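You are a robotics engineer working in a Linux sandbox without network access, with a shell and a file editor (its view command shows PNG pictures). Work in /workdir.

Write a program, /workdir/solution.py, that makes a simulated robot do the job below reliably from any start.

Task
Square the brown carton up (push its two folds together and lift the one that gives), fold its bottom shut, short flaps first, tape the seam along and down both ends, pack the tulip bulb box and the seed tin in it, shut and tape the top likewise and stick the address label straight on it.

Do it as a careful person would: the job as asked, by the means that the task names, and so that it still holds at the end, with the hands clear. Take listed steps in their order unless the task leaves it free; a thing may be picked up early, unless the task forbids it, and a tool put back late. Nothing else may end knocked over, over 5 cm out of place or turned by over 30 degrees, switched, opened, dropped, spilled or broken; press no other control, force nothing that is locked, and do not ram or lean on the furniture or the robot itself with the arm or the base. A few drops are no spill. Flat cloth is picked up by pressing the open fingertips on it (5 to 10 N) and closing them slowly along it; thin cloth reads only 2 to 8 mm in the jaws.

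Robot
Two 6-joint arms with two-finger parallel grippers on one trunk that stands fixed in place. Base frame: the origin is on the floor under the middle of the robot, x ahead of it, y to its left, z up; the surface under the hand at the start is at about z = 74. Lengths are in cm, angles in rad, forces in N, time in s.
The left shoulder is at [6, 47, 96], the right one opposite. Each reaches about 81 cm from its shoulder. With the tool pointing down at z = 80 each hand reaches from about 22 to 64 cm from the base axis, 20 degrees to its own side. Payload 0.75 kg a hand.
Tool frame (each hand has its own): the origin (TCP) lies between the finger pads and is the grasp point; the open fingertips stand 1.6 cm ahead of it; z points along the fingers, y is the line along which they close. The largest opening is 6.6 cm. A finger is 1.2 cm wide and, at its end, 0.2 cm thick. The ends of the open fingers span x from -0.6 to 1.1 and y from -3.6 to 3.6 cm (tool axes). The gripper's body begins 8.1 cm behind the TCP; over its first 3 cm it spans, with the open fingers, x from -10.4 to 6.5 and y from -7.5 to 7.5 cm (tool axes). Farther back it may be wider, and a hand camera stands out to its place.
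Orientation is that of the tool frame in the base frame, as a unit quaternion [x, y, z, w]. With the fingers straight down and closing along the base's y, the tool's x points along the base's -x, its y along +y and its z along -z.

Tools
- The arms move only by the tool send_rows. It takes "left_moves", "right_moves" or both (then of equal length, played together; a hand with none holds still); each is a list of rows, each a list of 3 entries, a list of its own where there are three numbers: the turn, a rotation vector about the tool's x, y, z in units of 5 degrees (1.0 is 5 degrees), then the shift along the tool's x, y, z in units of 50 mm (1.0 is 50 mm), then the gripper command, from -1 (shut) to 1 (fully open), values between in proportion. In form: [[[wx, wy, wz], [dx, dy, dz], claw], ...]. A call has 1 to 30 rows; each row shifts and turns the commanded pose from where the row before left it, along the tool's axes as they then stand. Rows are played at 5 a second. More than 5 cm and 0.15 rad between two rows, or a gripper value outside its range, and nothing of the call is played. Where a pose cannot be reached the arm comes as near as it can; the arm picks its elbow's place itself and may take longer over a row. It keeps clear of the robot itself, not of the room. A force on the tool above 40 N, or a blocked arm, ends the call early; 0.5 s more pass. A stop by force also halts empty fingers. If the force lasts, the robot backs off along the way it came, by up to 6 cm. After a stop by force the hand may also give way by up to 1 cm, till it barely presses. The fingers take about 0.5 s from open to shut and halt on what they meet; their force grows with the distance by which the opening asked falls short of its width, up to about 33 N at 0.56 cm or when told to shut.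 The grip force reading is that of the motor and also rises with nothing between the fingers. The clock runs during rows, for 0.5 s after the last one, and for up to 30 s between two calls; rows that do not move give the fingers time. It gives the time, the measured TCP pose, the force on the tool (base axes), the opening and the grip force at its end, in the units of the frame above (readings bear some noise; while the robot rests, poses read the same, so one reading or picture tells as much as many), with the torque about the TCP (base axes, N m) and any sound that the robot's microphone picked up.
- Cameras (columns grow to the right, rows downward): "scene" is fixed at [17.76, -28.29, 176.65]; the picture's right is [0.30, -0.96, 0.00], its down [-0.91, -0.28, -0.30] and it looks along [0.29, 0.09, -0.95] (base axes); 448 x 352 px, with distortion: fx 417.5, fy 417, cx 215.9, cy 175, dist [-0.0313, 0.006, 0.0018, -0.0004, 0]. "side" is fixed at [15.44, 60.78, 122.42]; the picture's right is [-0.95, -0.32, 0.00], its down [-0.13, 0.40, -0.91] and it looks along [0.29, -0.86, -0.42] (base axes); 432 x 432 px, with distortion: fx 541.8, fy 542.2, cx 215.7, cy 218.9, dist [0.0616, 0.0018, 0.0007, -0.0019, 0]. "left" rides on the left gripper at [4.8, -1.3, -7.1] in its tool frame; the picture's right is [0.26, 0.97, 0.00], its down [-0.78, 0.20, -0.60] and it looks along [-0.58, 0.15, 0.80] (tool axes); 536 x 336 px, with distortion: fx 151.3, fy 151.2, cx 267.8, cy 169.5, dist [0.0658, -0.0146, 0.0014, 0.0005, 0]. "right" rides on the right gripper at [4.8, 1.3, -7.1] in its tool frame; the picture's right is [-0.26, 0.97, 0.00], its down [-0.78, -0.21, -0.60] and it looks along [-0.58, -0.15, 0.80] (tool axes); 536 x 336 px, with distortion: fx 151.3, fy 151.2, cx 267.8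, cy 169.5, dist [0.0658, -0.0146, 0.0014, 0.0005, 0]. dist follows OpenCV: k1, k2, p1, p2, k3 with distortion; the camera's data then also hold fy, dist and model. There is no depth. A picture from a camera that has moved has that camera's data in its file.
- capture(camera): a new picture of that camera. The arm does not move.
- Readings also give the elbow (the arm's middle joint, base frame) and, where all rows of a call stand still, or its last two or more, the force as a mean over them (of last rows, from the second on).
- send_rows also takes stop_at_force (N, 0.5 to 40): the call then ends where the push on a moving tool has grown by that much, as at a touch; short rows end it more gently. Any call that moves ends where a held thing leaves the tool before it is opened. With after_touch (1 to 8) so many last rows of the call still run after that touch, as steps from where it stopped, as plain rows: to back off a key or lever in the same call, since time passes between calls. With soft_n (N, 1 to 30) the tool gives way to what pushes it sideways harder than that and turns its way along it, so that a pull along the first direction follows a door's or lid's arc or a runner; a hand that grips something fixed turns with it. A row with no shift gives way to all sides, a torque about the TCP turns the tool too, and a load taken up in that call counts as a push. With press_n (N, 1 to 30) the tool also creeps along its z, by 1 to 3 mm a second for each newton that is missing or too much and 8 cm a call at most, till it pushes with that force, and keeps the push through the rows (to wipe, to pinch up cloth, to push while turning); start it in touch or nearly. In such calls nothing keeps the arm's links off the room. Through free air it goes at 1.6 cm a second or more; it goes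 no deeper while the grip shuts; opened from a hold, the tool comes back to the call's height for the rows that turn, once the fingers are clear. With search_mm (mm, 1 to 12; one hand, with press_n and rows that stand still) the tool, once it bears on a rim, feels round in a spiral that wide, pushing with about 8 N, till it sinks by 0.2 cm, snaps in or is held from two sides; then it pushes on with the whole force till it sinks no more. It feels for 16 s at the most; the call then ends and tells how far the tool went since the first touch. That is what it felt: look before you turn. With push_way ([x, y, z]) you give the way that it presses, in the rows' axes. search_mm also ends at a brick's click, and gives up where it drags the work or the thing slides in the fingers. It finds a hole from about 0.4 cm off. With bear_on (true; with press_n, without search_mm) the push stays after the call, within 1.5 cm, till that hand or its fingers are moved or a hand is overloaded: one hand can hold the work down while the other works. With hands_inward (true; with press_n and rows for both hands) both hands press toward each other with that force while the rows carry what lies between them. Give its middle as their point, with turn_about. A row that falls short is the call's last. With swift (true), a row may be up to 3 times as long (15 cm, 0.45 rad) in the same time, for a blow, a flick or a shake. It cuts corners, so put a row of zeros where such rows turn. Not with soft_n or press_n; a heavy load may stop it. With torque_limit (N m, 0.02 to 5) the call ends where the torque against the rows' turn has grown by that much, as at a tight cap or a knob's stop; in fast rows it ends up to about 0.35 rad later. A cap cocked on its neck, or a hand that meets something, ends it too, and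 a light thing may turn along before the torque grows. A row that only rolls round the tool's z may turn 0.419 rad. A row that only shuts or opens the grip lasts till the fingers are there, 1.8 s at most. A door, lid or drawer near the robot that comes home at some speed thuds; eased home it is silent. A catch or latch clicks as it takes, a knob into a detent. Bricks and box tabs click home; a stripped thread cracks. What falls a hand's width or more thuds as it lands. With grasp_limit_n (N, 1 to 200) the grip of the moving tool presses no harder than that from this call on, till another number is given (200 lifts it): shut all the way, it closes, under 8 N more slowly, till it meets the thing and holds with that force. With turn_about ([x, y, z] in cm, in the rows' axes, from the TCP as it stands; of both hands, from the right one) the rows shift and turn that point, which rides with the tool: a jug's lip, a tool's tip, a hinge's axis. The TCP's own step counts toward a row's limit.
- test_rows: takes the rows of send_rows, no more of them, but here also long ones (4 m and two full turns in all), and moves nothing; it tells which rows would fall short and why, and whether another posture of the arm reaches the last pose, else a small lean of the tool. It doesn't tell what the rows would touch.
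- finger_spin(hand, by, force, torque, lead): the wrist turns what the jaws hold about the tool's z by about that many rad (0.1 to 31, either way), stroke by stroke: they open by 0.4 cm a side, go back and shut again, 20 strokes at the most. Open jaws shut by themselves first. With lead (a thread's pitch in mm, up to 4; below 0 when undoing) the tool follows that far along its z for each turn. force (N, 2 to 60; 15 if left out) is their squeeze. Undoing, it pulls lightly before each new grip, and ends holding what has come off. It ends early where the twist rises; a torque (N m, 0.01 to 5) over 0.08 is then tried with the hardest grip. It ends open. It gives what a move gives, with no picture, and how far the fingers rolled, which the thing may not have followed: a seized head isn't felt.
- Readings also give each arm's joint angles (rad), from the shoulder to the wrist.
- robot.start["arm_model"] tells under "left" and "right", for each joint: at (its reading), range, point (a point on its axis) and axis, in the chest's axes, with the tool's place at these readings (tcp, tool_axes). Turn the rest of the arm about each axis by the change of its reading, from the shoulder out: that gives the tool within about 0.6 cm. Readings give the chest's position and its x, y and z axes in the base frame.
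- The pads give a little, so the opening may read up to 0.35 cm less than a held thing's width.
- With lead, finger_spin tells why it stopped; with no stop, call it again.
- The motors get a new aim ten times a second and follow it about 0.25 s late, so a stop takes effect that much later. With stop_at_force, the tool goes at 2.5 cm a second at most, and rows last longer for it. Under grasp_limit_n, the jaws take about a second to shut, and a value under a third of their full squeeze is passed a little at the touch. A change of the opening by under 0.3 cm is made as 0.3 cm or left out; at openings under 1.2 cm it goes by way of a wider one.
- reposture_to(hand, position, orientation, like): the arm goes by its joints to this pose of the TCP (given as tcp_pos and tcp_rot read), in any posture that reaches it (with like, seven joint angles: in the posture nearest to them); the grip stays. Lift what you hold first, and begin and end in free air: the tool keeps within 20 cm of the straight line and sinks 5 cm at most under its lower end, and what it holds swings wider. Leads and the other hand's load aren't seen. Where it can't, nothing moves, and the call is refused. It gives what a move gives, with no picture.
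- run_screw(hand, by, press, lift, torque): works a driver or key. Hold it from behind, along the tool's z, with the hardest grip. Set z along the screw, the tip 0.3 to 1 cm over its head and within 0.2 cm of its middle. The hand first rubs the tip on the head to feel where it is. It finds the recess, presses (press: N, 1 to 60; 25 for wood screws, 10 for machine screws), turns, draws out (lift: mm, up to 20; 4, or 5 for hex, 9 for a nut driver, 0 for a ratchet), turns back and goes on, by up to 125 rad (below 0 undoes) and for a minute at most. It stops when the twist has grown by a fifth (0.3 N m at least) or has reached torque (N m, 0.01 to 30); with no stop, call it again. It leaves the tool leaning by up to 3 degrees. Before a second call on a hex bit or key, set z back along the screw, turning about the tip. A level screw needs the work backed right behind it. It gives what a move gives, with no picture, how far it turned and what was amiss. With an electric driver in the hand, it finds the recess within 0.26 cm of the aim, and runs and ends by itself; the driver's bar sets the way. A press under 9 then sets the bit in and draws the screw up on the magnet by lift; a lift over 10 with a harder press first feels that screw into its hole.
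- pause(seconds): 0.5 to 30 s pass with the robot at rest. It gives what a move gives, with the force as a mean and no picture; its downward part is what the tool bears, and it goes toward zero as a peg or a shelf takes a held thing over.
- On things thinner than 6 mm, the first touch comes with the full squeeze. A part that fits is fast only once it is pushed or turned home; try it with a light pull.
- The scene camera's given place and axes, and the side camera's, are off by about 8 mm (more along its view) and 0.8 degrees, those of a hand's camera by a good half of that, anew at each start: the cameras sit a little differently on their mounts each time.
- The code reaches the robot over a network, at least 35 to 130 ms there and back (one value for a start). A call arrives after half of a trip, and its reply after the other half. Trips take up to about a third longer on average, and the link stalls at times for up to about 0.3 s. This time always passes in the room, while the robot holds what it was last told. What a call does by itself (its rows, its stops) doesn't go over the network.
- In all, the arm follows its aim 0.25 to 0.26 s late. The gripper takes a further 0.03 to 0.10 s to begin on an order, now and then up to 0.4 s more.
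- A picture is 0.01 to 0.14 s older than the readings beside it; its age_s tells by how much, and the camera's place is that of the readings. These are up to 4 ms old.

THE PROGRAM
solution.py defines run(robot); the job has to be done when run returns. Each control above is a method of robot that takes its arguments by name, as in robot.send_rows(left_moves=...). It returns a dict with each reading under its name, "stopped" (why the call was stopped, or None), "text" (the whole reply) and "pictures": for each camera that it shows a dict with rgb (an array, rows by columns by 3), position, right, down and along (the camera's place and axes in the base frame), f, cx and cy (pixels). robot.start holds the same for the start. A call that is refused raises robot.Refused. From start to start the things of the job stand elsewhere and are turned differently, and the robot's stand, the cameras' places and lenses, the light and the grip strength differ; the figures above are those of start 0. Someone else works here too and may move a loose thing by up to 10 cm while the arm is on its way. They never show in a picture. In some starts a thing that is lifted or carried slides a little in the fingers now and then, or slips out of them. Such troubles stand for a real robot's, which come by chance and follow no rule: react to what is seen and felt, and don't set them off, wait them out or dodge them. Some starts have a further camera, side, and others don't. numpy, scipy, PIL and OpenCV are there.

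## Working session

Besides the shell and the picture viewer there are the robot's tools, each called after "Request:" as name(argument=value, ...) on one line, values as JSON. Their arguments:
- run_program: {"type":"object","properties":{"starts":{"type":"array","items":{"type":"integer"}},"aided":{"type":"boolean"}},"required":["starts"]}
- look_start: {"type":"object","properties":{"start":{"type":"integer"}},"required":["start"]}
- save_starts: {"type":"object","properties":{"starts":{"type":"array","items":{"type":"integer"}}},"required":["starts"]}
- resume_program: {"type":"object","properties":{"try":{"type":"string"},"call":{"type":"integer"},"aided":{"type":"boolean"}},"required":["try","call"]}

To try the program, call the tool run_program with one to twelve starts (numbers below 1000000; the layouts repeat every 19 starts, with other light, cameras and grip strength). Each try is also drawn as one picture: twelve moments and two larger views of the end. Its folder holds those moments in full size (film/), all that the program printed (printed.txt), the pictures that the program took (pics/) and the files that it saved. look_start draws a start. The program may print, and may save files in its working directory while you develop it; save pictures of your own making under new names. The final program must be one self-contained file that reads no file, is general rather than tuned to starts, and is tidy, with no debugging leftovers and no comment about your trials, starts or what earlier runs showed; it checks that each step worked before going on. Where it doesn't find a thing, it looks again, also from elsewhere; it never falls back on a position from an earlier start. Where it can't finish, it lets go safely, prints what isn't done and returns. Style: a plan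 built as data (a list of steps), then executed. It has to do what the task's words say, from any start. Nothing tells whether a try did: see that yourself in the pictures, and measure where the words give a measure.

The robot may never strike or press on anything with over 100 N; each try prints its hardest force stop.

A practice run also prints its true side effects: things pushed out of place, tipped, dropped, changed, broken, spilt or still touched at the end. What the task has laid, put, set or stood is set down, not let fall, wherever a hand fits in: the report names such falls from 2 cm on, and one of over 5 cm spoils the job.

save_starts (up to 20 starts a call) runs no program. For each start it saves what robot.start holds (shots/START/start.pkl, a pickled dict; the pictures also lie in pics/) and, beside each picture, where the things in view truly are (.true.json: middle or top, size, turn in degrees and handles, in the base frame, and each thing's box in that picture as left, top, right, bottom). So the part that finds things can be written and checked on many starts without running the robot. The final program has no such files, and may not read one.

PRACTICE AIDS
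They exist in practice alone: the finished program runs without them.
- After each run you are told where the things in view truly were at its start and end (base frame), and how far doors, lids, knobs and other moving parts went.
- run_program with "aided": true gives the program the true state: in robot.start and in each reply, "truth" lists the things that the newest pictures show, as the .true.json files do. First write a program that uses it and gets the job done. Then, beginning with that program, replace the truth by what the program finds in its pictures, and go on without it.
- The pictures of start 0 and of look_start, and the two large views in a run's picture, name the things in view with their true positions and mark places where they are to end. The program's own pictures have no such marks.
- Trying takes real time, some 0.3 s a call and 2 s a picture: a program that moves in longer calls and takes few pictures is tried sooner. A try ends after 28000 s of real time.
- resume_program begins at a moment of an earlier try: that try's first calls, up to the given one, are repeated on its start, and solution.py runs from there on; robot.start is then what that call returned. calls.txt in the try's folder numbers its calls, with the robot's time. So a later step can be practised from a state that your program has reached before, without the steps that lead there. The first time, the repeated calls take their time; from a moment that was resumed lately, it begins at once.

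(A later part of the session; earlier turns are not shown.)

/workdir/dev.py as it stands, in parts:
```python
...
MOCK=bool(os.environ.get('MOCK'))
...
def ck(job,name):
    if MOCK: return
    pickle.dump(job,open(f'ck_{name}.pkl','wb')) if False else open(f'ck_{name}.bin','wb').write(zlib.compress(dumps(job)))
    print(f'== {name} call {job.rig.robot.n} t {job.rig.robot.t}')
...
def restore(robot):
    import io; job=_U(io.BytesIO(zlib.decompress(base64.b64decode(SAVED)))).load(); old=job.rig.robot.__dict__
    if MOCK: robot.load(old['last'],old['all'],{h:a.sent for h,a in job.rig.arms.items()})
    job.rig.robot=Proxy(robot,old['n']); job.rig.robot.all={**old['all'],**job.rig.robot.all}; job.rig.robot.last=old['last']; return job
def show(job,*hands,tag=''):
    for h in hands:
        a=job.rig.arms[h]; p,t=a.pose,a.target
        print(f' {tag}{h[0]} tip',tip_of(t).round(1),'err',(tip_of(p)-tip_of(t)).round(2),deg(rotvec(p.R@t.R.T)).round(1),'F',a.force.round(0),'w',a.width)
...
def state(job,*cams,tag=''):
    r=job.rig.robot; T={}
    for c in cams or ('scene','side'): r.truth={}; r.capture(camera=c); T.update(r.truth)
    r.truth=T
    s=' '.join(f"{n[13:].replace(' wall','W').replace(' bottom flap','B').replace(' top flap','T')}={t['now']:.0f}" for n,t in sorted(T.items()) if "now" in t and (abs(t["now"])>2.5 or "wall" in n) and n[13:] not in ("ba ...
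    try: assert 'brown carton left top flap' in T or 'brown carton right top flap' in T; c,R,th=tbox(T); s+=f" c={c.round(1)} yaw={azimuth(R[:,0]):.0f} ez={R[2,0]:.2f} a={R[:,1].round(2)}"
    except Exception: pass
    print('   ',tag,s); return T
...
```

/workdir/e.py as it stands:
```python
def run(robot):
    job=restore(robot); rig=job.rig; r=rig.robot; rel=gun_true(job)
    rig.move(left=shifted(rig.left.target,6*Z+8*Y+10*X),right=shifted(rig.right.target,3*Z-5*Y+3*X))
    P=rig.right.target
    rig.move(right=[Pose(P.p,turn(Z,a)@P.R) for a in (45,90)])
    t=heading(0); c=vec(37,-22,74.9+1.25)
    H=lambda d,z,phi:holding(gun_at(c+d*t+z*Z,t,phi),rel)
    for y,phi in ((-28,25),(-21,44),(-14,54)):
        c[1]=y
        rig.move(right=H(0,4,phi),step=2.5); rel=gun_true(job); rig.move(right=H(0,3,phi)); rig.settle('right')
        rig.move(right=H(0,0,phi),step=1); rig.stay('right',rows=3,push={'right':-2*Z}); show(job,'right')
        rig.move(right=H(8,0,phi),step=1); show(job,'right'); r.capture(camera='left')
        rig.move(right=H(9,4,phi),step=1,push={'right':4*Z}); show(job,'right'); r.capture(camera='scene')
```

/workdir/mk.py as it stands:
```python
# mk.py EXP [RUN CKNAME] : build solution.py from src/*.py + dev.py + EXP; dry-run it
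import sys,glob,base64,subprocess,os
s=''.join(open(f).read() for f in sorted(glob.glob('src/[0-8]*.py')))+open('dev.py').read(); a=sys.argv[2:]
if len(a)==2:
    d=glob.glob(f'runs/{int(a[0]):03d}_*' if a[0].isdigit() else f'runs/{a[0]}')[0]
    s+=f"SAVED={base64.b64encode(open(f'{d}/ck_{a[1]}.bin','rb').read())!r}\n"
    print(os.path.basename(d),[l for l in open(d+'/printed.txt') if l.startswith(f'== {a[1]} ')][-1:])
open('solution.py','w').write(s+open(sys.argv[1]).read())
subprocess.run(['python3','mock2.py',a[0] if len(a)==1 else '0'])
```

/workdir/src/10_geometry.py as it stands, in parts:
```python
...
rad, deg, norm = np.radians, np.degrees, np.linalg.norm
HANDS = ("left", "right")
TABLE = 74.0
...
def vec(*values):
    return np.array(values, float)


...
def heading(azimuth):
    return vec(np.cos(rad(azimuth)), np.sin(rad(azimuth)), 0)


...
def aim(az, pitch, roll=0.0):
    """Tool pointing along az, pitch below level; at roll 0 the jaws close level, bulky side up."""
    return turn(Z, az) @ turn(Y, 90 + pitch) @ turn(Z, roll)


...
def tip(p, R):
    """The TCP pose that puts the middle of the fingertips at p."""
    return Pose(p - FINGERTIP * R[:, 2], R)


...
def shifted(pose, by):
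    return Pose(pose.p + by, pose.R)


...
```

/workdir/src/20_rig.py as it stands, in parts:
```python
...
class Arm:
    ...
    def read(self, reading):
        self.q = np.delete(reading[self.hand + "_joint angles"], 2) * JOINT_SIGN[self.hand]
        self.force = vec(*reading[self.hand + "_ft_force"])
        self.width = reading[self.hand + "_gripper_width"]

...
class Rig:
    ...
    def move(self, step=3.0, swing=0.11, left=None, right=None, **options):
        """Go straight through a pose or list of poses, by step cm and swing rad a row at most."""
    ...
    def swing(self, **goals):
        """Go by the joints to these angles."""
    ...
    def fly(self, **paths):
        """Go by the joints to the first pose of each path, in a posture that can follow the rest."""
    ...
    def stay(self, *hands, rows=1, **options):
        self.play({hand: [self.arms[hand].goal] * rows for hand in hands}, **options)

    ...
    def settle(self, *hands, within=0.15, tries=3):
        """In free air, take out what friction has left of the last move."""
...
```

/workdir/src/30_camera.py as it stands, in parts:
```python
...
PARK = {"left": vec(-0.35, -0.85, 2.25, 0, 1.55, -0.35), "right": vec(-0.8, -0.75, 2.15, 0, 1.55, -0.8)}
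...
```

Request:
resume_program(try="024_start4", call=70, aided=true)

```text
start 4: the program ran to its end; ended at 143 s after 39 calls; force stops 0; side effects: order gun is still touched; picture: runs/025_start4/film.png
truly, at the start (base frame, cm): brown carton middle [36.9, -9.4, 74.2], turned -96.0 degrees; tulip bulb box middle [34.3, 11.4, 77.5], turned -30.0 degrees; brown carton inside top [32.4, -8.9, 81.8], turned -96.0 degrees; seed tin middle [30.4, 23.0, 77.7], turned 141.0 degrees; address label middle [55.1, 17.2, 81.5], turned -88.0 degrees; brown carton left wall middle [37.2, -6.4, 74.8], turned to 2.0 degrees (shut 90.0, open 0.0); brown carton left bottom flap middle [28.8, -5.5, 74.8], turned to 0.0 degrees (shut 90.0, open 0.0); brown carton front bottom flap middle [28.0, -8.4, 74.2], turned to 0.0 degrees (shut 90.0, open 0.0); brown carton back wall middle [35.3, -24.3, 75.1], turned to 178.0 degrees (shut 90.0, open 0.0); brown carton left top flap middle [45.6, -7.3, 74.8], turned to 0.0 degrees (shut 90.0, open 0.0); brown carton back bottom flap middle [26.4, -23.3, 75.1], turned to 0.0 degrees (shut 90.0, open 0.0); brown carton front top flap middle [45.7, -10.3, 74.2], turned to 0.0 degrees (shut 90.0, open 0.0); brown carton right wall middle [35.0, -27.3, 74.4], turned to 2.0 degrees (shut 90.0, open 0.0); brown carton back top flap middle [44.1, -25.2, 75.1], turned to 0.0 degrees (shut 90.0, open 0.0); brown carton right bottom flap middle [26.5, -26.4, 74.4], turned to -0.0 degrees (shut 90.0, open 0.0); label feeder middle [57.7, 17.3, 77.7], turned -88.0 degrees
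truly, at the end (base frame, cm): brown carton middle [49.9, -7.8, 74.2], turned -91.0 degrees; tulip bulb box middle [34.3, 11.4, 77.5], turned -30.0 degrees; brown carton inside top [45.5, -7.7, 81.9], turned -91.0 degrees; seed tin middle [30.4, 23.0, 77.7], turned 141.0 degrees; address label middle [55.1, 17.2, 81.5], turned -88.0 degrees; red tape gun middle [31.4, -13.5, 84.5], turned 2.0 degrees; brown carton left bottom flap middle [41.5, -4.6, 74.8], turned to 0.0 degrees (shut 90.0, open 0.0); brown carton front bottom flap middle [41.0, -7.7, 74.2], turned to 0.0 degrees (shut 90.0, open 0.0); brown carton left wall middle [50.0, -4.8, 74.8], turned to 2.0 degrees (shut 90.0, open 0.0); label feeder middle [57.7, 17.3, 77.7], turned -88.0 degrees; brown carton back bottom flap middle [40.8, -22.6, 75.1], turned to 0.5 degrees (shut 90.0, open 0.0); brown carton left top flap middle [58.5, -5.0, 74.8], turned to 0.0 degrees (shut 90.0, open 0.0); brown carton right bottom flap middle [41.1, -25.7, 74.4], turned to -0.1 degrees (shut 90.0, open 0.0); brown carton front top flap middle [58.8, -8.0, 74.2], turned to 0.0 degrees (shut 90.0, open 0.0); brown carton back wall middle [49.7, -22.8, 75.1], turned to 178.0 degrees (shut 90.0, open 0.0); brown carton right wall middle [49.6, -25.8, 74.4], turned to 2.0 degrees (shut 90.0, open 0.0)
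truly, parts that move: brown carton left wall turns from 90 (shut) to 0 (open) degrees: 2 at the start, 2 to 2 on the way, 2 at the end; brown carton left bottom flap turns from 90 (shut) to 0 (open) degrees: 0 at the start, 0 to 0 on the way, 0 at the end; brown carton front bottom flap turns from 90 (shut) to 0 (open) degrees: 0 at the start, 0 to 0 on the way, 0 at the end; brown carton back wall turns from 90 (shut) to 0 (open) degrees: 178 at the start, 178 to 178 on the way, 178 at the end; brown carton left top flap turns from 90 (shut) to 0 (open) degrees: 0 at the start, 0 to 0 on the way, 0 at the end; brown carton back bottom flap turns from 90 (shut) to 0 (open) degrees: 0 at the start, 0 to 0.7 on the way, 0.5 at the end; brown carton front top flap turns from 90 (shut) to 0 (open) degrees: 0 at the start, 0 to 0 on the way, 0 at the end; brown carton right wall turns from 90 (shut) to 0 (open) degrees: 2 at the start, 2 to 2 on the way, 2 at the end
  gun in hand [-0.04  0.33 -0.22] beta -13.5 dv 1.75 tilt 90
  gun in hand [-0.01 -0.24  0.45] beta -14.2 dv 1.73 tilt 90
 r tip [ 24.4 -27.7  94.9] err [-0.07  0.07 -0.35] [-0.8  0.3  0.4] F [-1.  0.  4.] w 2.18
 r tip [ 32.4 -27.7  94.9] err [-0.15  0.03 -0.54] [-0.8  1.3  0.2] F [-3. -2.  1.] w 2.2
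 r tip [ 33.4 -27.7  98.9] err [ 0.07  0.21 -0.22] [ 0.2  0.5 -0.1] F [ 1.  1. -9.] w 2.16
  gun in hand [ 0.18 -0.23  0.53] beta -12.9 dv 1.62 tilt 90
 r tip [ 18.9 -20.6  89.9] err [-0.28  0.36  0.49] [ 0.2 -0.4  1.1] F [-5. -1. 21.] w 2.2
 r tip [ 26.9 -20.6  89.9] err [-0.75  0.98  0.85] [2.1 0.8 0.1] F [-8. -4. 17.] w 2.16
 r tip [ 27.9 -20.6  93.9] err [-0.01 -0.02  0.31] [ 0.1 -0.2  0.1] F [ 0.  1. -8.] w 2.16
  gun in hand [ 0.17 -0.09  0.2 ] beta -12.4 dv 1.84 tilt 90
 r tip [ 17.1 -13.5  86.4] err [-0.35  0.43  0.48] [-0.6 -1.1  1.9] F [-1.  3. 16.] w 2.28
 r tip [ 25.1 -13.5  86.4] err [-0.9   0.26  0.58] [-0.6 -0.1  1.4] F [-6. -2. 16.] w 2.28
 r tip [ 26.1 -13.5  90.4] err [-0.08  0.18 -0.12] [-0.4  0.1  0. ] F [-0.  1. -8.] w 2.16
```

```bash
cd /workdir && python3 - <<'E'
from PIL import Image
import glob
F=sorted(glob.glob('runs/025_start4/pics/*scene.png'))[-3:]
o=Image.new('RGB',(1200,380))
for i,f in enumerate(F): o.paste(Image.open(f).crop((170,80,370,270)).resize((400,380),Image.BICUBIC),(400*i,0))
o.save('v/a.png')
E
```

```text
(no output)
```

View /workdir/v/a.png

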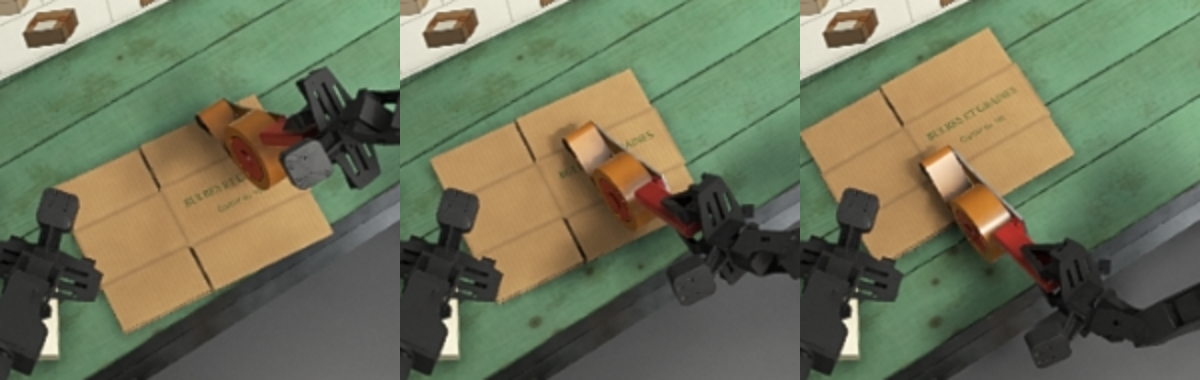

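```bash
cd /workdir
ls runs/019_start4 runs/018_start4; for r in 014 015 016 017 018; do echo == $r; cut -c1-150 runs/${r}_*/printed.txt | head -30 | tail -22; done 2>/dev/null | head -90
```

```text
runs/018_start4:
calls.txt
film
film.png
last.pkl
pics
printed.txt
solution.py

runs/019_start4:
calls.txt
film
film.png
last.pkl
pics
printed.txt
solution.py
== 014
    frontT=1.1 leftW=53.9 [([41.2, -11.4, 74.2], -92.0, 0)] None
Traceback (most recent call last):
  File "solution.py", line 125, in run
    b.jgo(left=tip(Lf-3*e+8*Z,RL,-1),right=cage(th,-5,-4))
    ~~~~~^^^^^^^^^^^^^^^^^^^^^^^^^^^^^^^^^^^^^^^^^^^^^^^^^
  File "solution.py", line 90, in jgo
    if margin(Q[h])<0: raise RuntimeError(f'{h} unreachable {T[h][0]} {Q[h]}')
                       ^^^^^^^^^^^^^^^^^^^^^^^^^^^^^^^^^^^^^^^^^^^^^^^^^^^^^^^
RuntimeError: left unreachable [41.71  3.32 83.43] [-0.71  0.66  1.53 -0.91  0.69  3.12]
== 015
r t 213.6 cmd [41.3 -9.7 84.4] err [ 1.37 -0.41  3.32] [ 2.  -2.2 -2.2] F [-7.8, -11.6, 28.0] w 6.58  
    frontT=1.1 leftW=135.0 [([42.4, -13.3, 74.2], -92.0, 0)] [38.0, -13.1, 81.8]
r t 218.1 cmd [ 40.9 -19.9  89. ] err [0.01 0.69 0.46] [ 0.4 -1.   0.5] F [3.8, 4.1, 4.1] w 6.52  
    frontT=1.1 leftW=128.1 [([40.7, -19.6, 74.2], -88.0, 0)] [36.3, -19.7, 81.8]
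r t 219.8 cmd [ 40.9 -20.3  91.3] err [-0.24 -0.19 -0.61] [-0.6  0.3  0. ] F [1.1, 0.1, -3.7] w 6.6  
    frontT=1.1 leftW=119.9 [([40.1, -19.2, 74.3], -89.0, 1)] [35.8, -19.3, 82.0]
r t 222.0 cmd [ 40.7 -24.3  92.3] err [-0.05  0.1  -0.2 ] [-0.1  0.1 -0.1] F [5.0, 2.0, -2.0] w 6.6  
    frontT=1.1 leftW=108.8 [([40.2, -20.4, 74.4], -89.0, 1)] [35.8, -20.4, 82.2]
r t 223.2 cmd [ 40.4 -29.3  90.5] err [0.17 1.14 1.27] [ 1.4 -0.8 -1. ] F [3.5, 4.4, 12.8] w 6.44  
r t 224.0 cmd [ 40.4 -29.3  88.9] err [0.18 1.79 2.54] [ 2.5 -1.2 -1.2] F [-1.3, 6.6, 22.4] w 6.32  
r t 228.5 cmd [ 40.1 -15.5  80.8] err [ 1.72 -3.58  6.91] [10.9 -3.  -2.8] F [4.1, 2.0, 5.5] w 6.56 stopped in row 20 (right hand): the force on the t
    frontT=1.1 leftW=135.0 [([41.7, -22.1, 74.2], -90.0, 0)] [37.3, -22.1, 81.9]
Traceback (most recent call last):
  File "solution.py", line 135, in run
    b.play(right=[cage(t,0.3) for t in np.arange(t1,89,-3)],hold=2); state(b,'side')
    ~~~~~~^^^^^^^^^^^^^^^^^^^^^^^^^^^^^^^^^^^^^^^^^^^^^^^^^^^^^^^^^
  File "solution.py", line 70, in play
    s.last=s.r.send_rows(**{k:v[i:i+30] for k,v in M.items()},**kw)
== 016
l t 231.2 cmd [37.6 -9.3 87.9] err [1.25 0.72 1.1 ] [ 0.  -0.8  0.4] F [-7.1, 16.3, 4.7] w 6.56  
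r t 231.2 cmd [ 38.5 -34.5  87.9] err [ 0.67 -1.48  0.24] [ 0.6  1.4 -2.1] F [4.1, -12.7, -2.3] w 6.56  
    frontB=1.3 frontT=1.1 leftW=48.8 [([39.3, -13.8, 74.2], -89.0, 1)] None
l t 232.7 cmd [ 37.7 -11.   87.9] err [3.44 2.3  1.18] [ 0.1 -0.4  2.8] F [-9.9, 28.7, 8.8] w 6.5  
r t 232.7 cmd [ 38.5 -32.8  87.9] err [ 1.66 -3.54  0.27] [ 0.3  1.1 -5.8] F [5.4, -24.5, -3.5] w 6.58  
    frontB=1.3 frontT=1.1 leftW=49.1 [([41.5, -14.3, 74.2], -92.0, 0)] None
l t 235.1 cmd [ 37.7 -11.   97.9] err [ 0.04 -0.13 -0.78] [ 1.1 -0.1 -0.5] F [0.4, 0.3, -3.9] w 6.58  
r t 235.1 cmd [ 38.5 -32.8  97.9] err [ 0.03 -0.01 -0.07] [ 0.3 -0.2  0.1] F [4.0, -0.6, -3.5] w 6.6  
    frontT=1.1 leftW=87.1 [([38.3, -27.6, 74.2], -82.0, 0)] [33.9, -28.2, 81.8]
l t 239.2 cmd [ 37.7 -11.   97.9] err [ 0.12 -0.1  -0.43] [ 0.8 -0.7 -0.3] F [2.7, -2.5, -2.5] w 6.58  
r t 239.2 cmd [ 38.5 -32.8  97.9] err [-0.05 -0.06  0.16] [ 0.4 -0.3  0.2] F [3.0, -0.6, -3.4] w 6.6  
    frontT=1.1 leftW=87.0 [([38.3, -27.6, 74.2], -82.0, 0)] [33.9, -28.2, 81.8]
l t 241.6 cmd [37.6 -4.1 90. ] err [ 0.22 -0.57  1.7 ] [-0.4 -1.7 -0.6] F [-2.1, 1.8, -0.1] w 6.58 stopped in row 9 (right hand): the force on the too
r t 241.6 cmd [ 38.4 -25.9  90. ] err [ 0.54 -1.11  1.86] [ 0.8  1.1 -0.8] F [2.6, 0.7, 0.4] w 6.6 stopped in row 9 (right hand): the force on the too
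    backB=1.4 frontT=1.1 leftW=97.9 [([38.4, -26.2, 74.2], -83.0, 0)] [34.0, -26.7, 81.9]
l t 243.1 cmd [37.6 -4.1 88. ] err [ 0.24 -0.36  1.55] [-0.3 -0.9  0.1] F [0.7, -1.3, -4.3] w 6.58 stopped in row 5 (right hand): the force on the too
r t 243.1 cmd [ 38.4 -25.9  88. ] err [ 0.93 -1.05  3.78] [ 1.7  2.4 -1.5] F [1.8, -0.2, 2.4] w 6.6 stopped in row 5 (right hand): the force on the to
    backB=1.4 backT=1.6 frontT=1.1 leftW=99.1 [([38.4, -26.1, 74.2], -83.0, 0)] None
l t 245.0 cmd [37.4  1.6 88. ] err [ 0.08 -2.46  0.86] [ 0.  -0.8 -0.1] F [-3.1, 2.6, 2.1] w 6.58 stopped in row 7 (right hand): the force on the tool
r t 245.0 cmd [ 38.6 -31.6  88. ] err [1.15 1.59 4.07] [ 3.1  2.5 -1.6] F [0.1, -0.6, 2.6] w 6.6 stopped in row 7 (right hand): the force on the tool 
    backB=1.4 backT=1.6 frontT=1.1 leftW=87.6 [([38.5, -26.2, 74.2], -83.0, 0)] None
{'name': 'brown carton', 'centre': [38.5, -26.2, 74.2], 'size': [21.0, 10.1, 0.4], 'yaw': -83.0, 'tilt': 0, 'foot_top_z': [74.0, 74.4]}
== 017
    leftW=87.0 [] [33.9, -28.2, 81.8]
Traceback (most recent call last):
  File "solution.py", line 155, in run
    c,e,yaw,th=tube(b); a=np.cross(Z,e)
               ~~~~^^^
  File "solution.py", line 113, in tube
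    t=b.truth['brown carton']; c=A(*t['centre']); e=rz(rad(t['yaw']))@X
      ~~~~~~~^^^^^^^^^^^^^^^^
KeyError: 'brown carton'
== 018
r t 242.6 cmd [ 38.3 -39.2  84.2] err [ 1.51 -2.99  0.51] [ 0.5 -0.9 -5.6] F [7.5, -21.6, -3.6] w 6.58  
    leftW=87.6 c=[ 39.4 -29.7  81.9] yaw=-82 ez=0.00 a=[0.99 0.14 0.  ]
l t 244.8 cmd [ 35.4 -17.2  94.2] err [ 0.61  0.75 -8.65] [5.1 3.2 0.9] F [-0.9, 0.6, 1.2] w 6.58 stopped in row 8 (left hand): the arm was blocked; t
r t 244.8 cmd [ 38.3 -39.2  94.2] err [ 0.74 -1.13 -0.62] [ 0.5 -1.1 -2.3] F [-1.7, -0.3, 1.9] w 6.6 stopped in row 8 (left hand): the arm was blocked
    leftW=63.6 c=[ 38.9 -28.8  86.2] yaw=-84 ez=0.41 a=[0.99 0.11 0.  ]
Traceback (most recent call last):
  File "solution.py", line 180, in run
    b.play(left=[k[0] for k in P],right=[k[1] for k in P],hold=2); state(b,'side','scene')
    ~~~~~~^^^^^^^^^^^^^^^^^^^^^^^^^^^^^^^^^^^^^^^^^^^^^^^^^^^^^^^
  File "solution.py", line 70, in play
    s.last=s.r.send_rows(**{k:v[i:i+30] for k,v in M.items()},**kw)
```

```bash
cd /workdir && for r in 011 012 013; do echo == $r; tail -n +$(grep -n '^def run' runs/${r}_*/solution.py | cut -d: -f1) runs/${r}_*/solution.py | cut -c1-190 | head -24;  done; cut -c1-120 runs/013*/printed.txt | head -14
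```

```text
== 011
def run(robot):
    b=Bot(robot)
    d=rz(rad(-89))@X
    pl=b.pose('left')[0]; pr=b.pose('right')[0]
    b.cmd['left']=(A(38.4,-1.7,75.8),aim(-88,60,90)); b.cmd['right']=(A(39.6,-34.4,77.7),aim(92,90))
    RL=b.cmd['left'][1];RR=b.cmd['right'][1]
    H=pr-15*d; H[2]=74.2
    def arc(a,r,p): return tip(H+r*(d*np.cos(rad(a))+Z*np.sin(rad(a))),aim(92,p))
    b.go(left=(A(pl[0]-1,pl[1]-1,75.8),RL),right=arc(18,12.8,80),step=.5);state(b,'side')
    b.quiet=True
    for a,r,p in ((30,13,75),(45,13,72),(60,13.3,75)):
        b.go(right=arc(a,r,p),step=1);state(b,'side')
    b.quiet=False
    t=b.pose('left')[0]+1.6*RL[:,2]-.5*Z+.3*d; t[2]=75
    b.play(left=[tip(t,aim(-88+15*k,60-35*k,90-90*k)) for k in np.linspace(0,1,16)]);state(b,'side')
    for a,r,p in ((75,13.5,82),(90,13.5,92),(105,13.5,97),(118,13.5,100),(105,13.5,97),(90,13.5,92),(70,13.5,85)):
        b.go(right=arc(a,r,p),step=1);state(b,'side')
    robot.pause(seconds=30);state(b,'side','scene')
== 012
def run(robot):
    b=Bot(robot)
    b.cmd['right']=(A(39.4,-19,88.8),aim(92,97)); b.cmd['left']=(A(41,.8,75.7),aim(-73,25))
    b.go(right=([39.4,-21,94],aim(92,97)),step=1);state(b,'side')
    b.go(left=([39,5,90],aim(-73,25)),right=([39.4,-32,94],aim(92,60)));state(b,'side')
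    robot.pause(seconds=30);state(b,'side','scene')
== 013
def run(robot):
    b=Bot(robot); b.quiet=True
    b.cmd['right']=(A(39.4,-19,88.8),aim(92,97)); b.cmd['left']=(A(41,.8,75.7),aim(-73,25))
    state(b,'scene','side')
    c,e,yaw,th=tube(b); H=c+10.7*e
    def arc(a,r=13,off=0.5):
        a=rad(a); return H+r*(np.cos(a)*e+np.sin(a)*Z)+off*(np.sin(a)*e-np.cos(a)*Z)
    R=aim(yaw+180,95)
    b.go(left=([39,10,76.5],aim(-73,25)),step=2)
    b.go(left=([36,18,95],aim(-73,45)));state(b,'side')
    for a0,a1 in ((112,130),(112,145),(100,160),(100,176)):
        if a1>130:
            c,e,yaw,th=tube(b); H=c+10.7*e; R=aim(yaw+180,90)
            # press from above on the back wall near the corner
            top=lambda a:H+15.3*(np.cos(rad(a))*e+np.sin(rad(a))*Z)-2*e
            b.go(right=tip(top(th)+3*Z,R));
            b.play(right=[tip(top(a)+0.0*Z,R) for a in np.arange(th,a1+1,4)],hold=2)
        else:
            b.play(right=[tip(arc(a),R) for a in np.arange(a0,a1+1,3)],hold=2)
        print('target',a1,b.pose('right')[0],b.last['right_ft_force']);state(b,'scene','side')
        p=b.cmd['right'][0]
        b.play(right=[tip(arc(a,13,1.5) if a1==130 else top(a)+1.5*Z,R) for a in np.arange(a1,94,-4)],hold=2); state(b,'side')
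        b.go(right=(b.cmd['right'][0]+6*Z,R),hold=3); state(b,'side')
        robot.pause(seconds=2); state(b,'scene','side')
    frontT=1.2 leftW=109.0 [([41.2, -12.4, 74.2], -93.0, 0)] None
    frontT=1.2 leftW=109.0 [([41.2, -12.4, 74.2], -93.0, 0)] None
target 130 [ 41.13 -15.51  86.42] [-4.2, -6.1, 1.1]
    frontT=1.1 leftW=112.6 [([41.8, -9.2, 74.2], -91.0, 0)] None
    frontT=1.1 leftW=68.2 [([41.6, -6.0, 74.2], -90.0, 0)] None
    frontT=1.1 leftW=59.9 [([41.6, -6.0, 74.2], -90.0, 0)] None
    frontT=1.1 leftW=59.9 [([41.6, -6.0, 74.2], -90.0, 0)] None
target 145 [41.98 -2.88 85.05] [-4.9, -8.4, 0.4]
    frontT=1.1 leftW=34.7 [([40.7, 0.7, 74.2], -89.0, 0)] [36.3, 0.6, 81.8]
    frontT=1.1 leftW=37.9 [([40.7, 0.7, 74.2], -89.0, 0)] [36.2, 0.6, 81.8]
    leftW=37.9 [([40.7, 0.7, 74.2], -89.0, 0)] [36.2, 0.6, 81.8]
    leftW=37.9 [([40.7, 0.7, 74.2], -89.0, 0)] [36.2, 0.6, 81.8]
Traceback (most recent call last):
```

```bash
cd /workdir && cat lay.py | head -40 && python3 lay.py && ls -la v
```

```text
import json,glob,numpy as np,cv2
from lib0 import *
def truth(i):
    T={}
    for f in glob.glob(f'shots/{i}/pics/000_*.true.json'):
        d=json.load(open(f)); d=d['things'] if isinstance(d,dict) else d
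        T.update({t['name']:t for t in d})
    return T
if __name__=='__main__':
  S=2.2; ims=[]
  for i in range(19):
    T=truth(i); im=np.full((int(70*S),int(125*S),3),255,np.uint8)
    P=lambda p:(int((45-p[1])*S),int((80-p[0])*S))
    def rect(c,yaw,x0,x1,y0,y1,col):
        R=rz(rad(yaw)); cv2.polylines(im,[np.int32([P(A(*c)+R@A(x,y,0)) for x,y in ((x0,y0),(x1,y0),(x1,y1),(x0,y1))])],True,col,1)
    for x in (20,40,60): cv2.line(im,P((x,45)),P((x,-80)),(225,225,225))
    for y in (20,0,-20,-40,-60): cv2.line(im,P((10,y)),P((80,y)),(225,225,225) if y else (180,180,180))
    s=f'{i}:'
    for n,t in T.items():
        if n=='brown carton': rect(t['centre'],t['yaw'],-10.7,25.8,-12.5,12.5,(0,90,160))
        if n=='tulip bulb box': rect(t['centre'],t['yaw'],-6.5,6.5,-2.6,2.6,(200,0,200))
        if n=='seed tin': cv2.circle(im,P(t['centre']),int(2.75*S),(0,160,0))
        if n=='label feeder': rect(t['centre'],t['yaw'],-6,6,-5.9,5.9,(200,0,0))
        if n=='red tape gun': rect(t['centre'],t['yaw'],-15.3,15.3,-6.2,6.2,(0,0,255))
    cv2.putText(im,str(i),(3,14),0,.5,(0,0,0)); im[-1]=0; im[:,-1]=0; ims.append(im)
    if i<2: print(T.get('red tape gun'))
  ims.append(ims[0]*0+255)
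  cv2.imwrite('v/a.png',np.vstack([np.hstack(ims[i:i+4]) for i in range(0,20,4)]))
{'name': 'red tape gun', 'centre': [49.5, -60.9, 76.9], 'size': [30.7, 12.5, 5.8], 'yaw': -7.0, 'tilt': 0, 'foot_top_z': [74.0, 79.8], 'handles': [[40.0, -61.4, 76.9]]}
{'name': 'red tape gun', 'centre': [48.9, -60.1, 76.9], 'size': [30.7, 12.5, 5.8], 'yaw': 10.0, 'tilt': 0, 'foot_top_z': [74.0, 79.8], 'handles': [[40.0, -63.4, 76.9]]}
total 4624
drwxr-xr-x 2 agent agent    4096 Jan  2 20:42 .
drwxr-xr-x 8 agent agent    4096 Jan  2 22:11 ..
-rw-r--r-- 1 agent agent   99222 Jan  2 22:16 a.png
-rw-r--r-- 1 agent agent 2606525 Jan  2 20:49 b.png
-rw-r--r-- 1 agent agent 2013368 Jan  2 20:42 c.png
```

View /workdir/v/a.png

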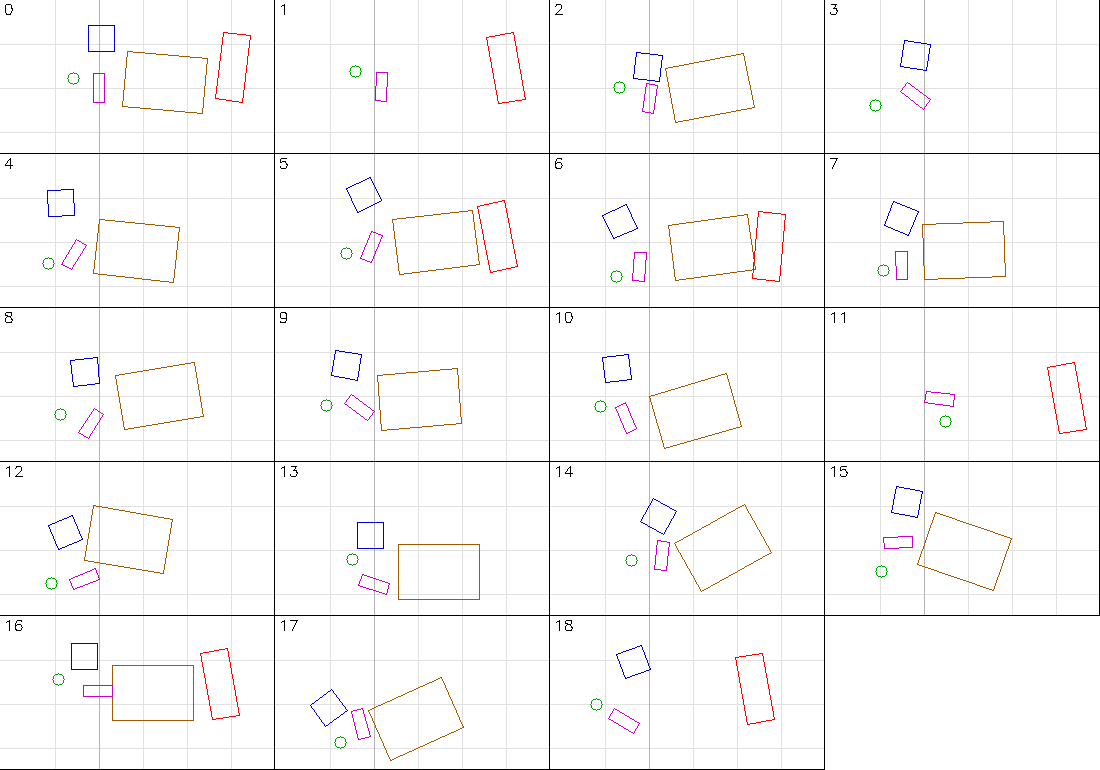

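```bash
cd /workdir
cat > e.py <<'E'
def cage(H,e,th,R,pitch=65,sink=0):
    n=np.sin(rad(pitch))*e-np.cos(rad(pitch))*Z
    F=H+(15.35*np.cos(rad(th))+0.15)*e; F[2]=TABLE+0.35+15.35*np.sin(rad(th))-sink
    su=6.6*(np.sin(rad(pitch))+np.cos(rad(pitch))/np.tan(rad(max(th,pitch))))
    return tip(F-su*e+3.3*n,R)
def run(robot):
    job=restore(robot); rig=job.rig; r=rig.robot; T=r.all
    t=T['brown carton']; yaw=t['yaw']; e=heading(yaw); a=np.cross(Z,e); c=vec(*t['centre'][:2],TABLE)
    L=c-10.7*e; F=c+25.9*e; H=c+10.68*e
    RL=lambda p:aim(yaw,p,-90); RR=aim(yaw+180,65,90); n=np.sin(rad(65))*e-np.cos(rad(65))*Z
    l=lambda d,z,p=78:tip(L+d*e+z*Z,RL(p)); rr=lambda d,z:tip(F+d*e+z*Z-3.3*n,RR)
    rig.left.grip=-1
    rig.fly(left=[l(-1.5,12),l(-1.5,0),l(8,0,55)],right=[rr(1.2,12),rr(1.2,0),cage(H+8*e,e,135,RR)])
    rig.move(left=l(-1.5,2),right=rr(1.2,2)); rig.settle(*HANDS); show(job,*HANDS)
    rig.move(left=l(-1.2,0.15),right=rr(1.0,0.15),step=1); show(job,*HANDS)
    rig.move(left=l(-0.3,0.15),right=rr(-0.2,0.15),step=0.25,push={'left':12*e,'right':-12*e}); show(job,*HANDS); state(job,'scene')
    rig.move(right=rr(-0.2,2.2),step=0.4); show(job,*HANDS); state(job,'scene'); ck(job,'crack')
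    sh=lambda th:np.interp(th,(20,80),(0,8))
    for th0,th1,P in ((20,35,8),(40,55,5),(60,80,3)):
        A=np.arange(th0,th1+1,5)
        rig.move(left=[l(-0.3+sh(x),0.2,np.interp(x,(20,45,80),(78,70,50))) for x in A],right=[cage(H+sh(x)*e,e,x,RR) for x in A],step=1,push={'left':P*e,'right':-P*e-(6*Z if th1>70 else 0)}); show(job,*HANDS); state(job,'scene')
    H=H+8*e
    rig.move(left=[l(4,1,50),l(0,20,50)],push={'left':0*e}); state(job,'scene')
    for A in (np.arange(85,111,5),np.arange(115,136,5)):
        rig.move(right=[cage(H,e,x,RR) for x in A],step=1,hold=2); show(job,'right'); state(job,'scene')
    rig.move(right=[cage(H,e,x,RR) for x in np.arange(130,89,-5)],step=1,push={'right':0*e}); state(job,'scene')
    P=rig.right.target; rig.move(right=shifted(P,-8*P.R[:,2])); state(job,'scene'); rig.swing(**PARK); state(job,'scene'); ck(job,'tube')
E
python3 mk.py e.py 22 cal
```

```text
mock ok, calls 17 rows 178 min room 0.297
022_start4 ['== cal call 55 t 81.0\n']
```

Request:
resume_program(try="022_start4", call=55, aided=true)

```text
start 4: the program ran to its end; ended at 116 s after 27 calls; force stops 0; side effects: none; picture: runs/026_start4/film.png
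truly, at the start (base frame, cm): brown carton middle [36.9, -9.4, 74.2], turned -96.0 degrees; tulip bulb box middle [34.3, 11.4, 77.5], turned -30.0 degrees; brown carton inside top [32.4, -8.9, 81.8], turned -96.0 degrees; seed tin middle [30.4, 23.0, 77.7], turned 141.0 degrees; address label middle [55.1, 17.2, 81.5], turned -88.0 degrees; brown carton left wall middle [37.2, -6.4, 74.8], turned to 2.0 degrees (shut 90.0, open 0.0); brown carton left bottom flap middle [28.8, -5.5, 74.8], turned to 0.0 degrees (shut 90.0, open 0.0); brown carton front bottom flap middle [28.0, -8.4, 74.2], turned to 0.0 degrees (shut 90.0, open 0.0); brown carton back wall middle [35.3, -24.3, 75.1], turned to 178.0 degrees (shut 90.0, open 0.0); brown carton left top flap middle [45.6, -7.3, 74.8], turned to 0.0 degrees (shut 90.0, open 0.0); brown carton back bottom flap middle [26.4, -23.3, 75.1], turned to 0.0 degrees (shut 90.0, open 0.0); brown carton front top flap middle [45.7, -10.3, 74.2], turned to 0.0 degrees (shut 90.0, open 0.0); brown carton right wall middle [35.0, -27.3, 74.4], turned to 2.0 degrees (shut 90.0, open 0.0); brown carton back top flap middle [44.1, -25.2, 75.1], turned to 0.0 degrees (shut 90.0, open 0.0); brown carton right bottom flap middle [26.5, -26.4, 74.4], turned to -0.0 degrees (shut 90.0, open 0.0); label feeder middle [57.7, 17.3, 77.7], turned -88.0 degrees
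truly, at the end (base frame, cm): brown carton middle [37.5, -6.6, 74.2], turned -98.0 degrees; tulip bulb box middle [34.9, 13.6, 77.5], turned -12.0 degrees; brown carton inside top [33.1, -6.0, 81.8], turned -98.0 degrees; seed tin middle [30.4, 23.0, 77.7], turned 141.0 degrees; address label middle [55.1, 17.2, 81.5], turned -88.0 degrees
truly, parts that move: brown carton left wall turns from 90 (shut) to 0 (open) degrees: 2 at the start, 2 to 2 on the way, 2 at the end; brown carton left bottom flap turns from 90 (shut) to 0 (open) degrees: 0 at the start, 0 to 0 on the way, 0 at the end; brown carton front bottom flap turns from 90 (shut) to 0 (open) degrees: 0 at the start, 0 to 0 on the way, 0 at the end; brown carton back wall turns from 90 (shut) to 0 (open) degrees: 178 at the start, 178 to 178 on the way, 178 at the end; brown carton left top flap turns from 90 (shut) to 0 (open) degrees: 0 at the start, 0 to 0 on the way, 0 at the end; brown carton back bottom flap turns from 90 (shut) to 0 (open) degrees: 0 at the start, 0 to 0 on the way, 0 at the end; brown carton front top flap turns from 90 (shut) to 0 (open) degrees: 0 at the start, 0 to 0 on the way, 0 at the end; brown carton right wall turns from 90 (shut) to 0 (open) degrees: 2 at the start, 2 to 2 on the way, 2 at the end
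 l tip [38.2  2.7 76. ] err [ 0.04 -0.04  0.08] [ 0.2 -0.1 -0.4] F [-1.  0. -4.] w 0.0
 r tip [ 34.4 -33.4  77.4] err [ 0.14  0.03 -0.01] [-0.1 -0.  -0.3] F [1. 1. 1.] w 6.6
 l tip [38.1  2.4 74.2] err [ 0.13 -0.18  0.53] [-0.1 -0.3 -0.3] F [-4.  4.  1.] w 0.0
 r tip [ 34.4 -33.2  75.5] err [ 0.15 -0.15 -0.01] [ 0.1 -0.1 -0.3] F [ 0. -0.  1.] w 6.6
 l tip [38.   1.5 74.2] err [-5.72 -5.68  1.77] [-6.4  4.  -1.3] F [-4.  5.  2.] w 0.0
 r tip [ 34.5 -32.   75.5] err [-0.55  2.98  0.64] [3.  0.9 0.1] F [-3. -1.  2.] w 6.6
     leftW=2 c=[ 36.2 -13.8  74.6] yaw=-97 ez=0.00 a=[ 0.99 -0.12  0.  ]
 l tip [38.   1.5 74.2] err [-5.72 -5.68  1.77] [-6.4  4.  -1.3] F [-4.  5.  2.] w 0.0
 r tip [ 34.5 -32.   77.6] err [-0.58  3.25  0.91] [3.3 0.8 0.5] F [-1.  0. -3.] w 6.6
     leftW=2 c=[ 36.2 -13.6  74.6] yaw=-97 ez=0.00 a=[ 0.99 -0.12  0.  ]
== crack call 64 t 92.3
 l tip [37.8 -0.4 74.2] err [-4.04 -4.03  1.36] [-4.2  2.5 -1.4] F [-4.  4.  2.] w 0.0
 r tip [ 34.7 -30.4  81.8] err [-0.11  2.52  0.96] [ 3.4 -0.1 -0. ] F [ 0.  1. -2.] w 6.6
     leftW=2 c=[ 36.2 -13.6  74.6] yaw=-97 ez=0.00 a=[ 0.99 -0.12  0.  ]
 l tip [37.6 -3.1 74.2] err [-2.31 -2.22  1.01] [-2.2  1.2 -1.1] F [ 1. -1.  2.] w 0.0
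 r tip [ 34.8 -29.3  85.5] err [-0.07  1.47  0.71] [ 2.8 -0.1 -0.4] F [ 0. -0. -3.] w 6.6
     leftW=2 c=[ 36.2 -13.6  74.6] yaw=-97 ez=0.00 a=[ 0.99 -0.12  0.  ]
 l tip [37.2 -6.4 74.2] err [-1.35 -1.31  0.99] [-1.2  0.5 -0.8] F [0. 1. 4.] w 0.0
 r tip [ 35.  -27.3  88.1] err [-0.38  0.51 -0.06] [0.2 0.2 1. ] F [-1. -0. -3.] w 6.6
     leftW=2 c=[ 36.7 -14.8  74.6] yaw=-97 ez=0.00 a=[ 0.99 -0.13  0.  ]
     leftW=2 c=[ 36.5 -14.   74.6] yaw=-97 ez=0.00 a=[ 0.99 -0.13  0.  ]
 r tip [ 35.7 -20.9  87.4] err [-0.53  0.29 -0.49] [-0.4  0.4  0.8] F [-3. -3.  1.] w 6.6
     leftW=2 c=[ 36.5 -14.   74.6] yaw=-97 ez=0.00 a=[ 0.99 -0.13  0.  ]
 r tip [ 36.1 -17.1  83.8] err [-0.53  0.31 -0.5 ] [-0.2  0.6  0.8] F [-3. -3.  1.] w 6.6
     leftW=2 c=[ 36.5 -14.   74.6] yaw=-97 ez=0.00 a=[ 0.99 -0.13  0.  ]
     leftW=2 c=[ 36.5 -14.   74.6] yaw=-97 ez=0.00 a=[ 0.99 -0.13  0.  ]
     leftW=2 c=[ 36.5 -14.   74.6] yaw=-97 ez=0.00 a=[ 0.99 -0.13  0.  ]
     
== tube call 82 t 115.5
```

```bash
cd /workdir && python3 - <<'E'
s=open('e.py').read()
a=s.index("    rig.move(left=l(-1.2,0.15)"); b=s.index("    rig.move(right=rr(-0.2,2.2)")
s=s[:a]+'''    rig.move(left=l(-1.2,-0.5),right=rr(1.0,-0.3),step=1,push={'left':-2*Z,'right':-1*Z}); show(job,*HANDS)
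    rig.move(left=l(-0.3,-0.5),right=rr(-0.2,-0.3),step=0.25,push={'left':5*e-3*Z,'right':-5*e-1*Z}); show(job,*HANDS)
    rig.stay(*HANDS,rows=4,push={'left':12*e-4*Z,'right':-13*e}); show(job,*HANDS); state(job,'scene')
'''+s[b:]
s=s.replace("l(-0.3+sh(x),0.2,","l(-0.3+sh(x),-0.3,").replace("ck(job,'crack')","ck(job,'crack')\n    if not MOCK and r.all['brown carton left wall']['now']<5: return")
open('e.py','w').write(s)
E
python3 mk.py e.py 22 cal
```

```text
mock ok, calls 18 rows 189 min room 0.285
022_start4 ['== cal call 55 t 81.0\n']
```

Request:
resume_program(try="022_start4", call=55, aided=true)

```text
start 4: the program crashed; ended at 91 s after 6 calls; force stops 1, the hardest at 47 N; side effects: order carton left is still touched; order bulbs is still touched; picture: runs/027_start4/film.png
truly, at the start (base frame, cm): brown carton middle [36.9, -9.4, 74.2], turned -96.0 degrees; tulip bulb box middle [34.3, 11.4, 77.5], turned -30.0 degrees; brown carton inside top [32.4, -8.9, 81.8], turned -96.0 degrees; seed tin middle [30.4, 23.0, 77.7], turned 141.0 degrees; address label middle [55.1, 17.2, 81.5], turned -88.0 degrees; brown carton left wall middle [37.2, -6.4, 74.8], turned to 2.0 degrees (shut 90.0, open 0.0); brown carton left bottom flap middle [28.8, -5.5, 74.8], turned to 0.0 degrees (shut 90.0, open 0.0); brown carton front bottom flap middle [28.0, -8.4, 74.2], turned to 0.0 degrees (shut 90.0, open 0.0); brown carton back wall middle [35.3, -24.3, 75.1], turned to 178.0 degrees (shut 90.0, open 0.0); brown carton left top flap middle [45.6, -7.3, 74.8], turned to 0.0 degrees (shut 90.0, open 0.0); brown carton back bottom flap middle [26.4, -23.3, 75.1], turned to 0.0 degrees (shut 90.0, open 0.0); brown carton front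 top flap middle [45.7, -10.3, 74.2], turned to 0.0 degrees (shut 90.0, open 0.0); brown carton right wall middle [35.0, -27.3, 74.4], turned to 2.0 degrees (shut 90.0, open 0.0); brown carton back top flap middle [44.1, -25.2, 75.1], turned to 0.0 degrees (shut 90.0, open 0.0); brown carton right bottom flap middle [26.5, -26.4, 74.4], turned to -0.0 degrees (shut 90.0, open 0.0); label feeder middle [57.7, 17.3, 77.7], turned -88.0 degrees
truly, at the end (base frame, cm): brown carton middle [36.7, -9.8, 74.2], turned -96.0 degrees; tulip bulb box middle [33.9, 10.2, 77.8], turned -29.0 degrees; brown carton inside top [32.3, -9.4, 81.8], turned -96.0 degrees; seed tin middle [30.4, 23.0, 77.7], turned 141.0 degrees; address label middle [55.1, 17.2, 81.5], turned -88.0 degrees; brown carton right wall middle [35.0, -27.8, 74.4], turned to 2.0 degrees (shut 90.0, open 0.0); brown carton left wall middle [37.0, -6.8, 74.8], turned to 2.0 degrees (shut 90.0, open 0.0); brown carton back wall middle [35.3, -24.8, 75.1], turned to 178.0 degrees (shut 90.0, open 0.0); brown carton right top flap middle [43.5, -28.6, 74.4], turned to -0.0 degrees (shut 90.0, open 0.0); brown carton right bottom flap middle [26.6, -26.9, 74.4], turned to -0.0 degrees (shut 90.0, open 0.0); brown carton left bottom flap middle [28.6, -6.0, 74.8], turned to 0.0 degrees (shut 90.0, open 0.0); brown carton left top flap middle [45.5, -7.7, 74.8], turned to 0.0 degrees (shut 90.0, open 0.0); brown carton back top flap middle [44.1, -25.6, 75.1], turned to 0.0 degrees (shut 90.0, open 0.0); brown carton back bottom flap middle [26.5, -23.9, 75.1], turned to 0.0 degrees (shut 90.0, open 0.0); brown carton front bottom flap middle [27.9, -9.0, 74.2], turned to 0.0 degrees (shut 90.0, open 0.0); brown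 carton front top flap middle [45.6, -10.7, 74.2], turned to 0.0 degrees (shut 90.0, open 0.0)
truly, parts that move: brown carton left wall turns from 90 (shut) to 0 (open) degrees: 2 at the start, 2 to 2 on the way, 2 at the end; brown carton left bottom flap turns from 90 (shut) to 0 (open) degrees: 0 at the start, 0 to 0 on the way, 0 at the end; brown carton front bottom flap turns from 90 (shut) to 0 (open) degrees: 0 at the start, 0 to 0 on the way, 0 at the end; brown carton back wall turns from 90 (shut) to 0 (open) degrees: 178 at the start, 178 to 178 on the way, 178 at the end; brown carton left top flap turns from 90 (shut) to 0 (open) degrees: 0 at the start, 0 to 0 on the way, 0 at the end; brown carton back bottom flap turns from 90 (shut) to 0 (open) degrees: 0 at the start, 0 to 0 on the way, 0 at the end; brown carton front top flap turns from 90 (shut) to 0 (open) degrees: 0 at the start, 0 to 0 on the way, 0 at the end; brown carton right wall turns from 90 (shut) to 0 (open) degrees: 2 at the start, 2 to 2 on the way, 2 at the end
 l tip [38.2  2.7 76. ] err [ 0.03 -0.02  0.04] [ 0.1 -0.2 -0.3] F [-0.  0. -3.] w 0.0
 r tip [ 34.4 -33.4  77.4] err [0.1  0.06 0.01] [ 0.1 -0.2  0.1] F [1. 1. 2.] w 6.6
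 l tip [38.1  2.4 73.5] err [ 0.1  -0.65  1.13] [-1.1 -0.9 -0.5] F [-7.  6. 12.] w 0.0
 r tip [ 34.4 -33.2  75.1] err [ 0.01 -0.26  0.2 ] [-0.2  0.2 -0.6] F [-9. -8. 25.] w 6.56
Traceback (most recent call last):
  File "solution.py", line 648, in run
    rig.move(left=l(-0.3,-0.5),right=rr(-0.2,-0.3),step=0.25,push={'left':5*e-3*Z,'right':-5*e-1*Z}); show(job,*HANDS)
    ~~~~~~~~^^^^^^^^^^^^^^^^^^^^^^^^^^^^^^^^^^^^^^^^^^^^^^^^^^^^^^^^^^^^^^^^^^^^^^^^^^^^^^^^^^^^^^^^
  File "solution.py", line 278, in move
    self.play({hand: track[1:] for hand, track in tracks.items()}, **options)
    ~~~~~~~~~^^^^^^^^^^^^^^^^^^^^^^^^^^^^^^^^^^^^^^^^^^^^^^^^^^^^^^^^^^^^^^^^
  File "solution.py", line 263, in play
    self.note(self.robot.send_rows(**moves, **options), rows)
    ~~~~~~~~~^^^^^^^^^^^^^^^^^^^^^^^^^^^^^^^^^^^^^^^^^^^^^^^^
  File "solution.py", line 245, in note
    raise Stopped(reading["stopped"])
<run_path>.Stopped: stopped in row 5 (right hand): the force on the tool passed its limit at 47 N (the readings are from after the stop); the commanded pose is now the measured one
```

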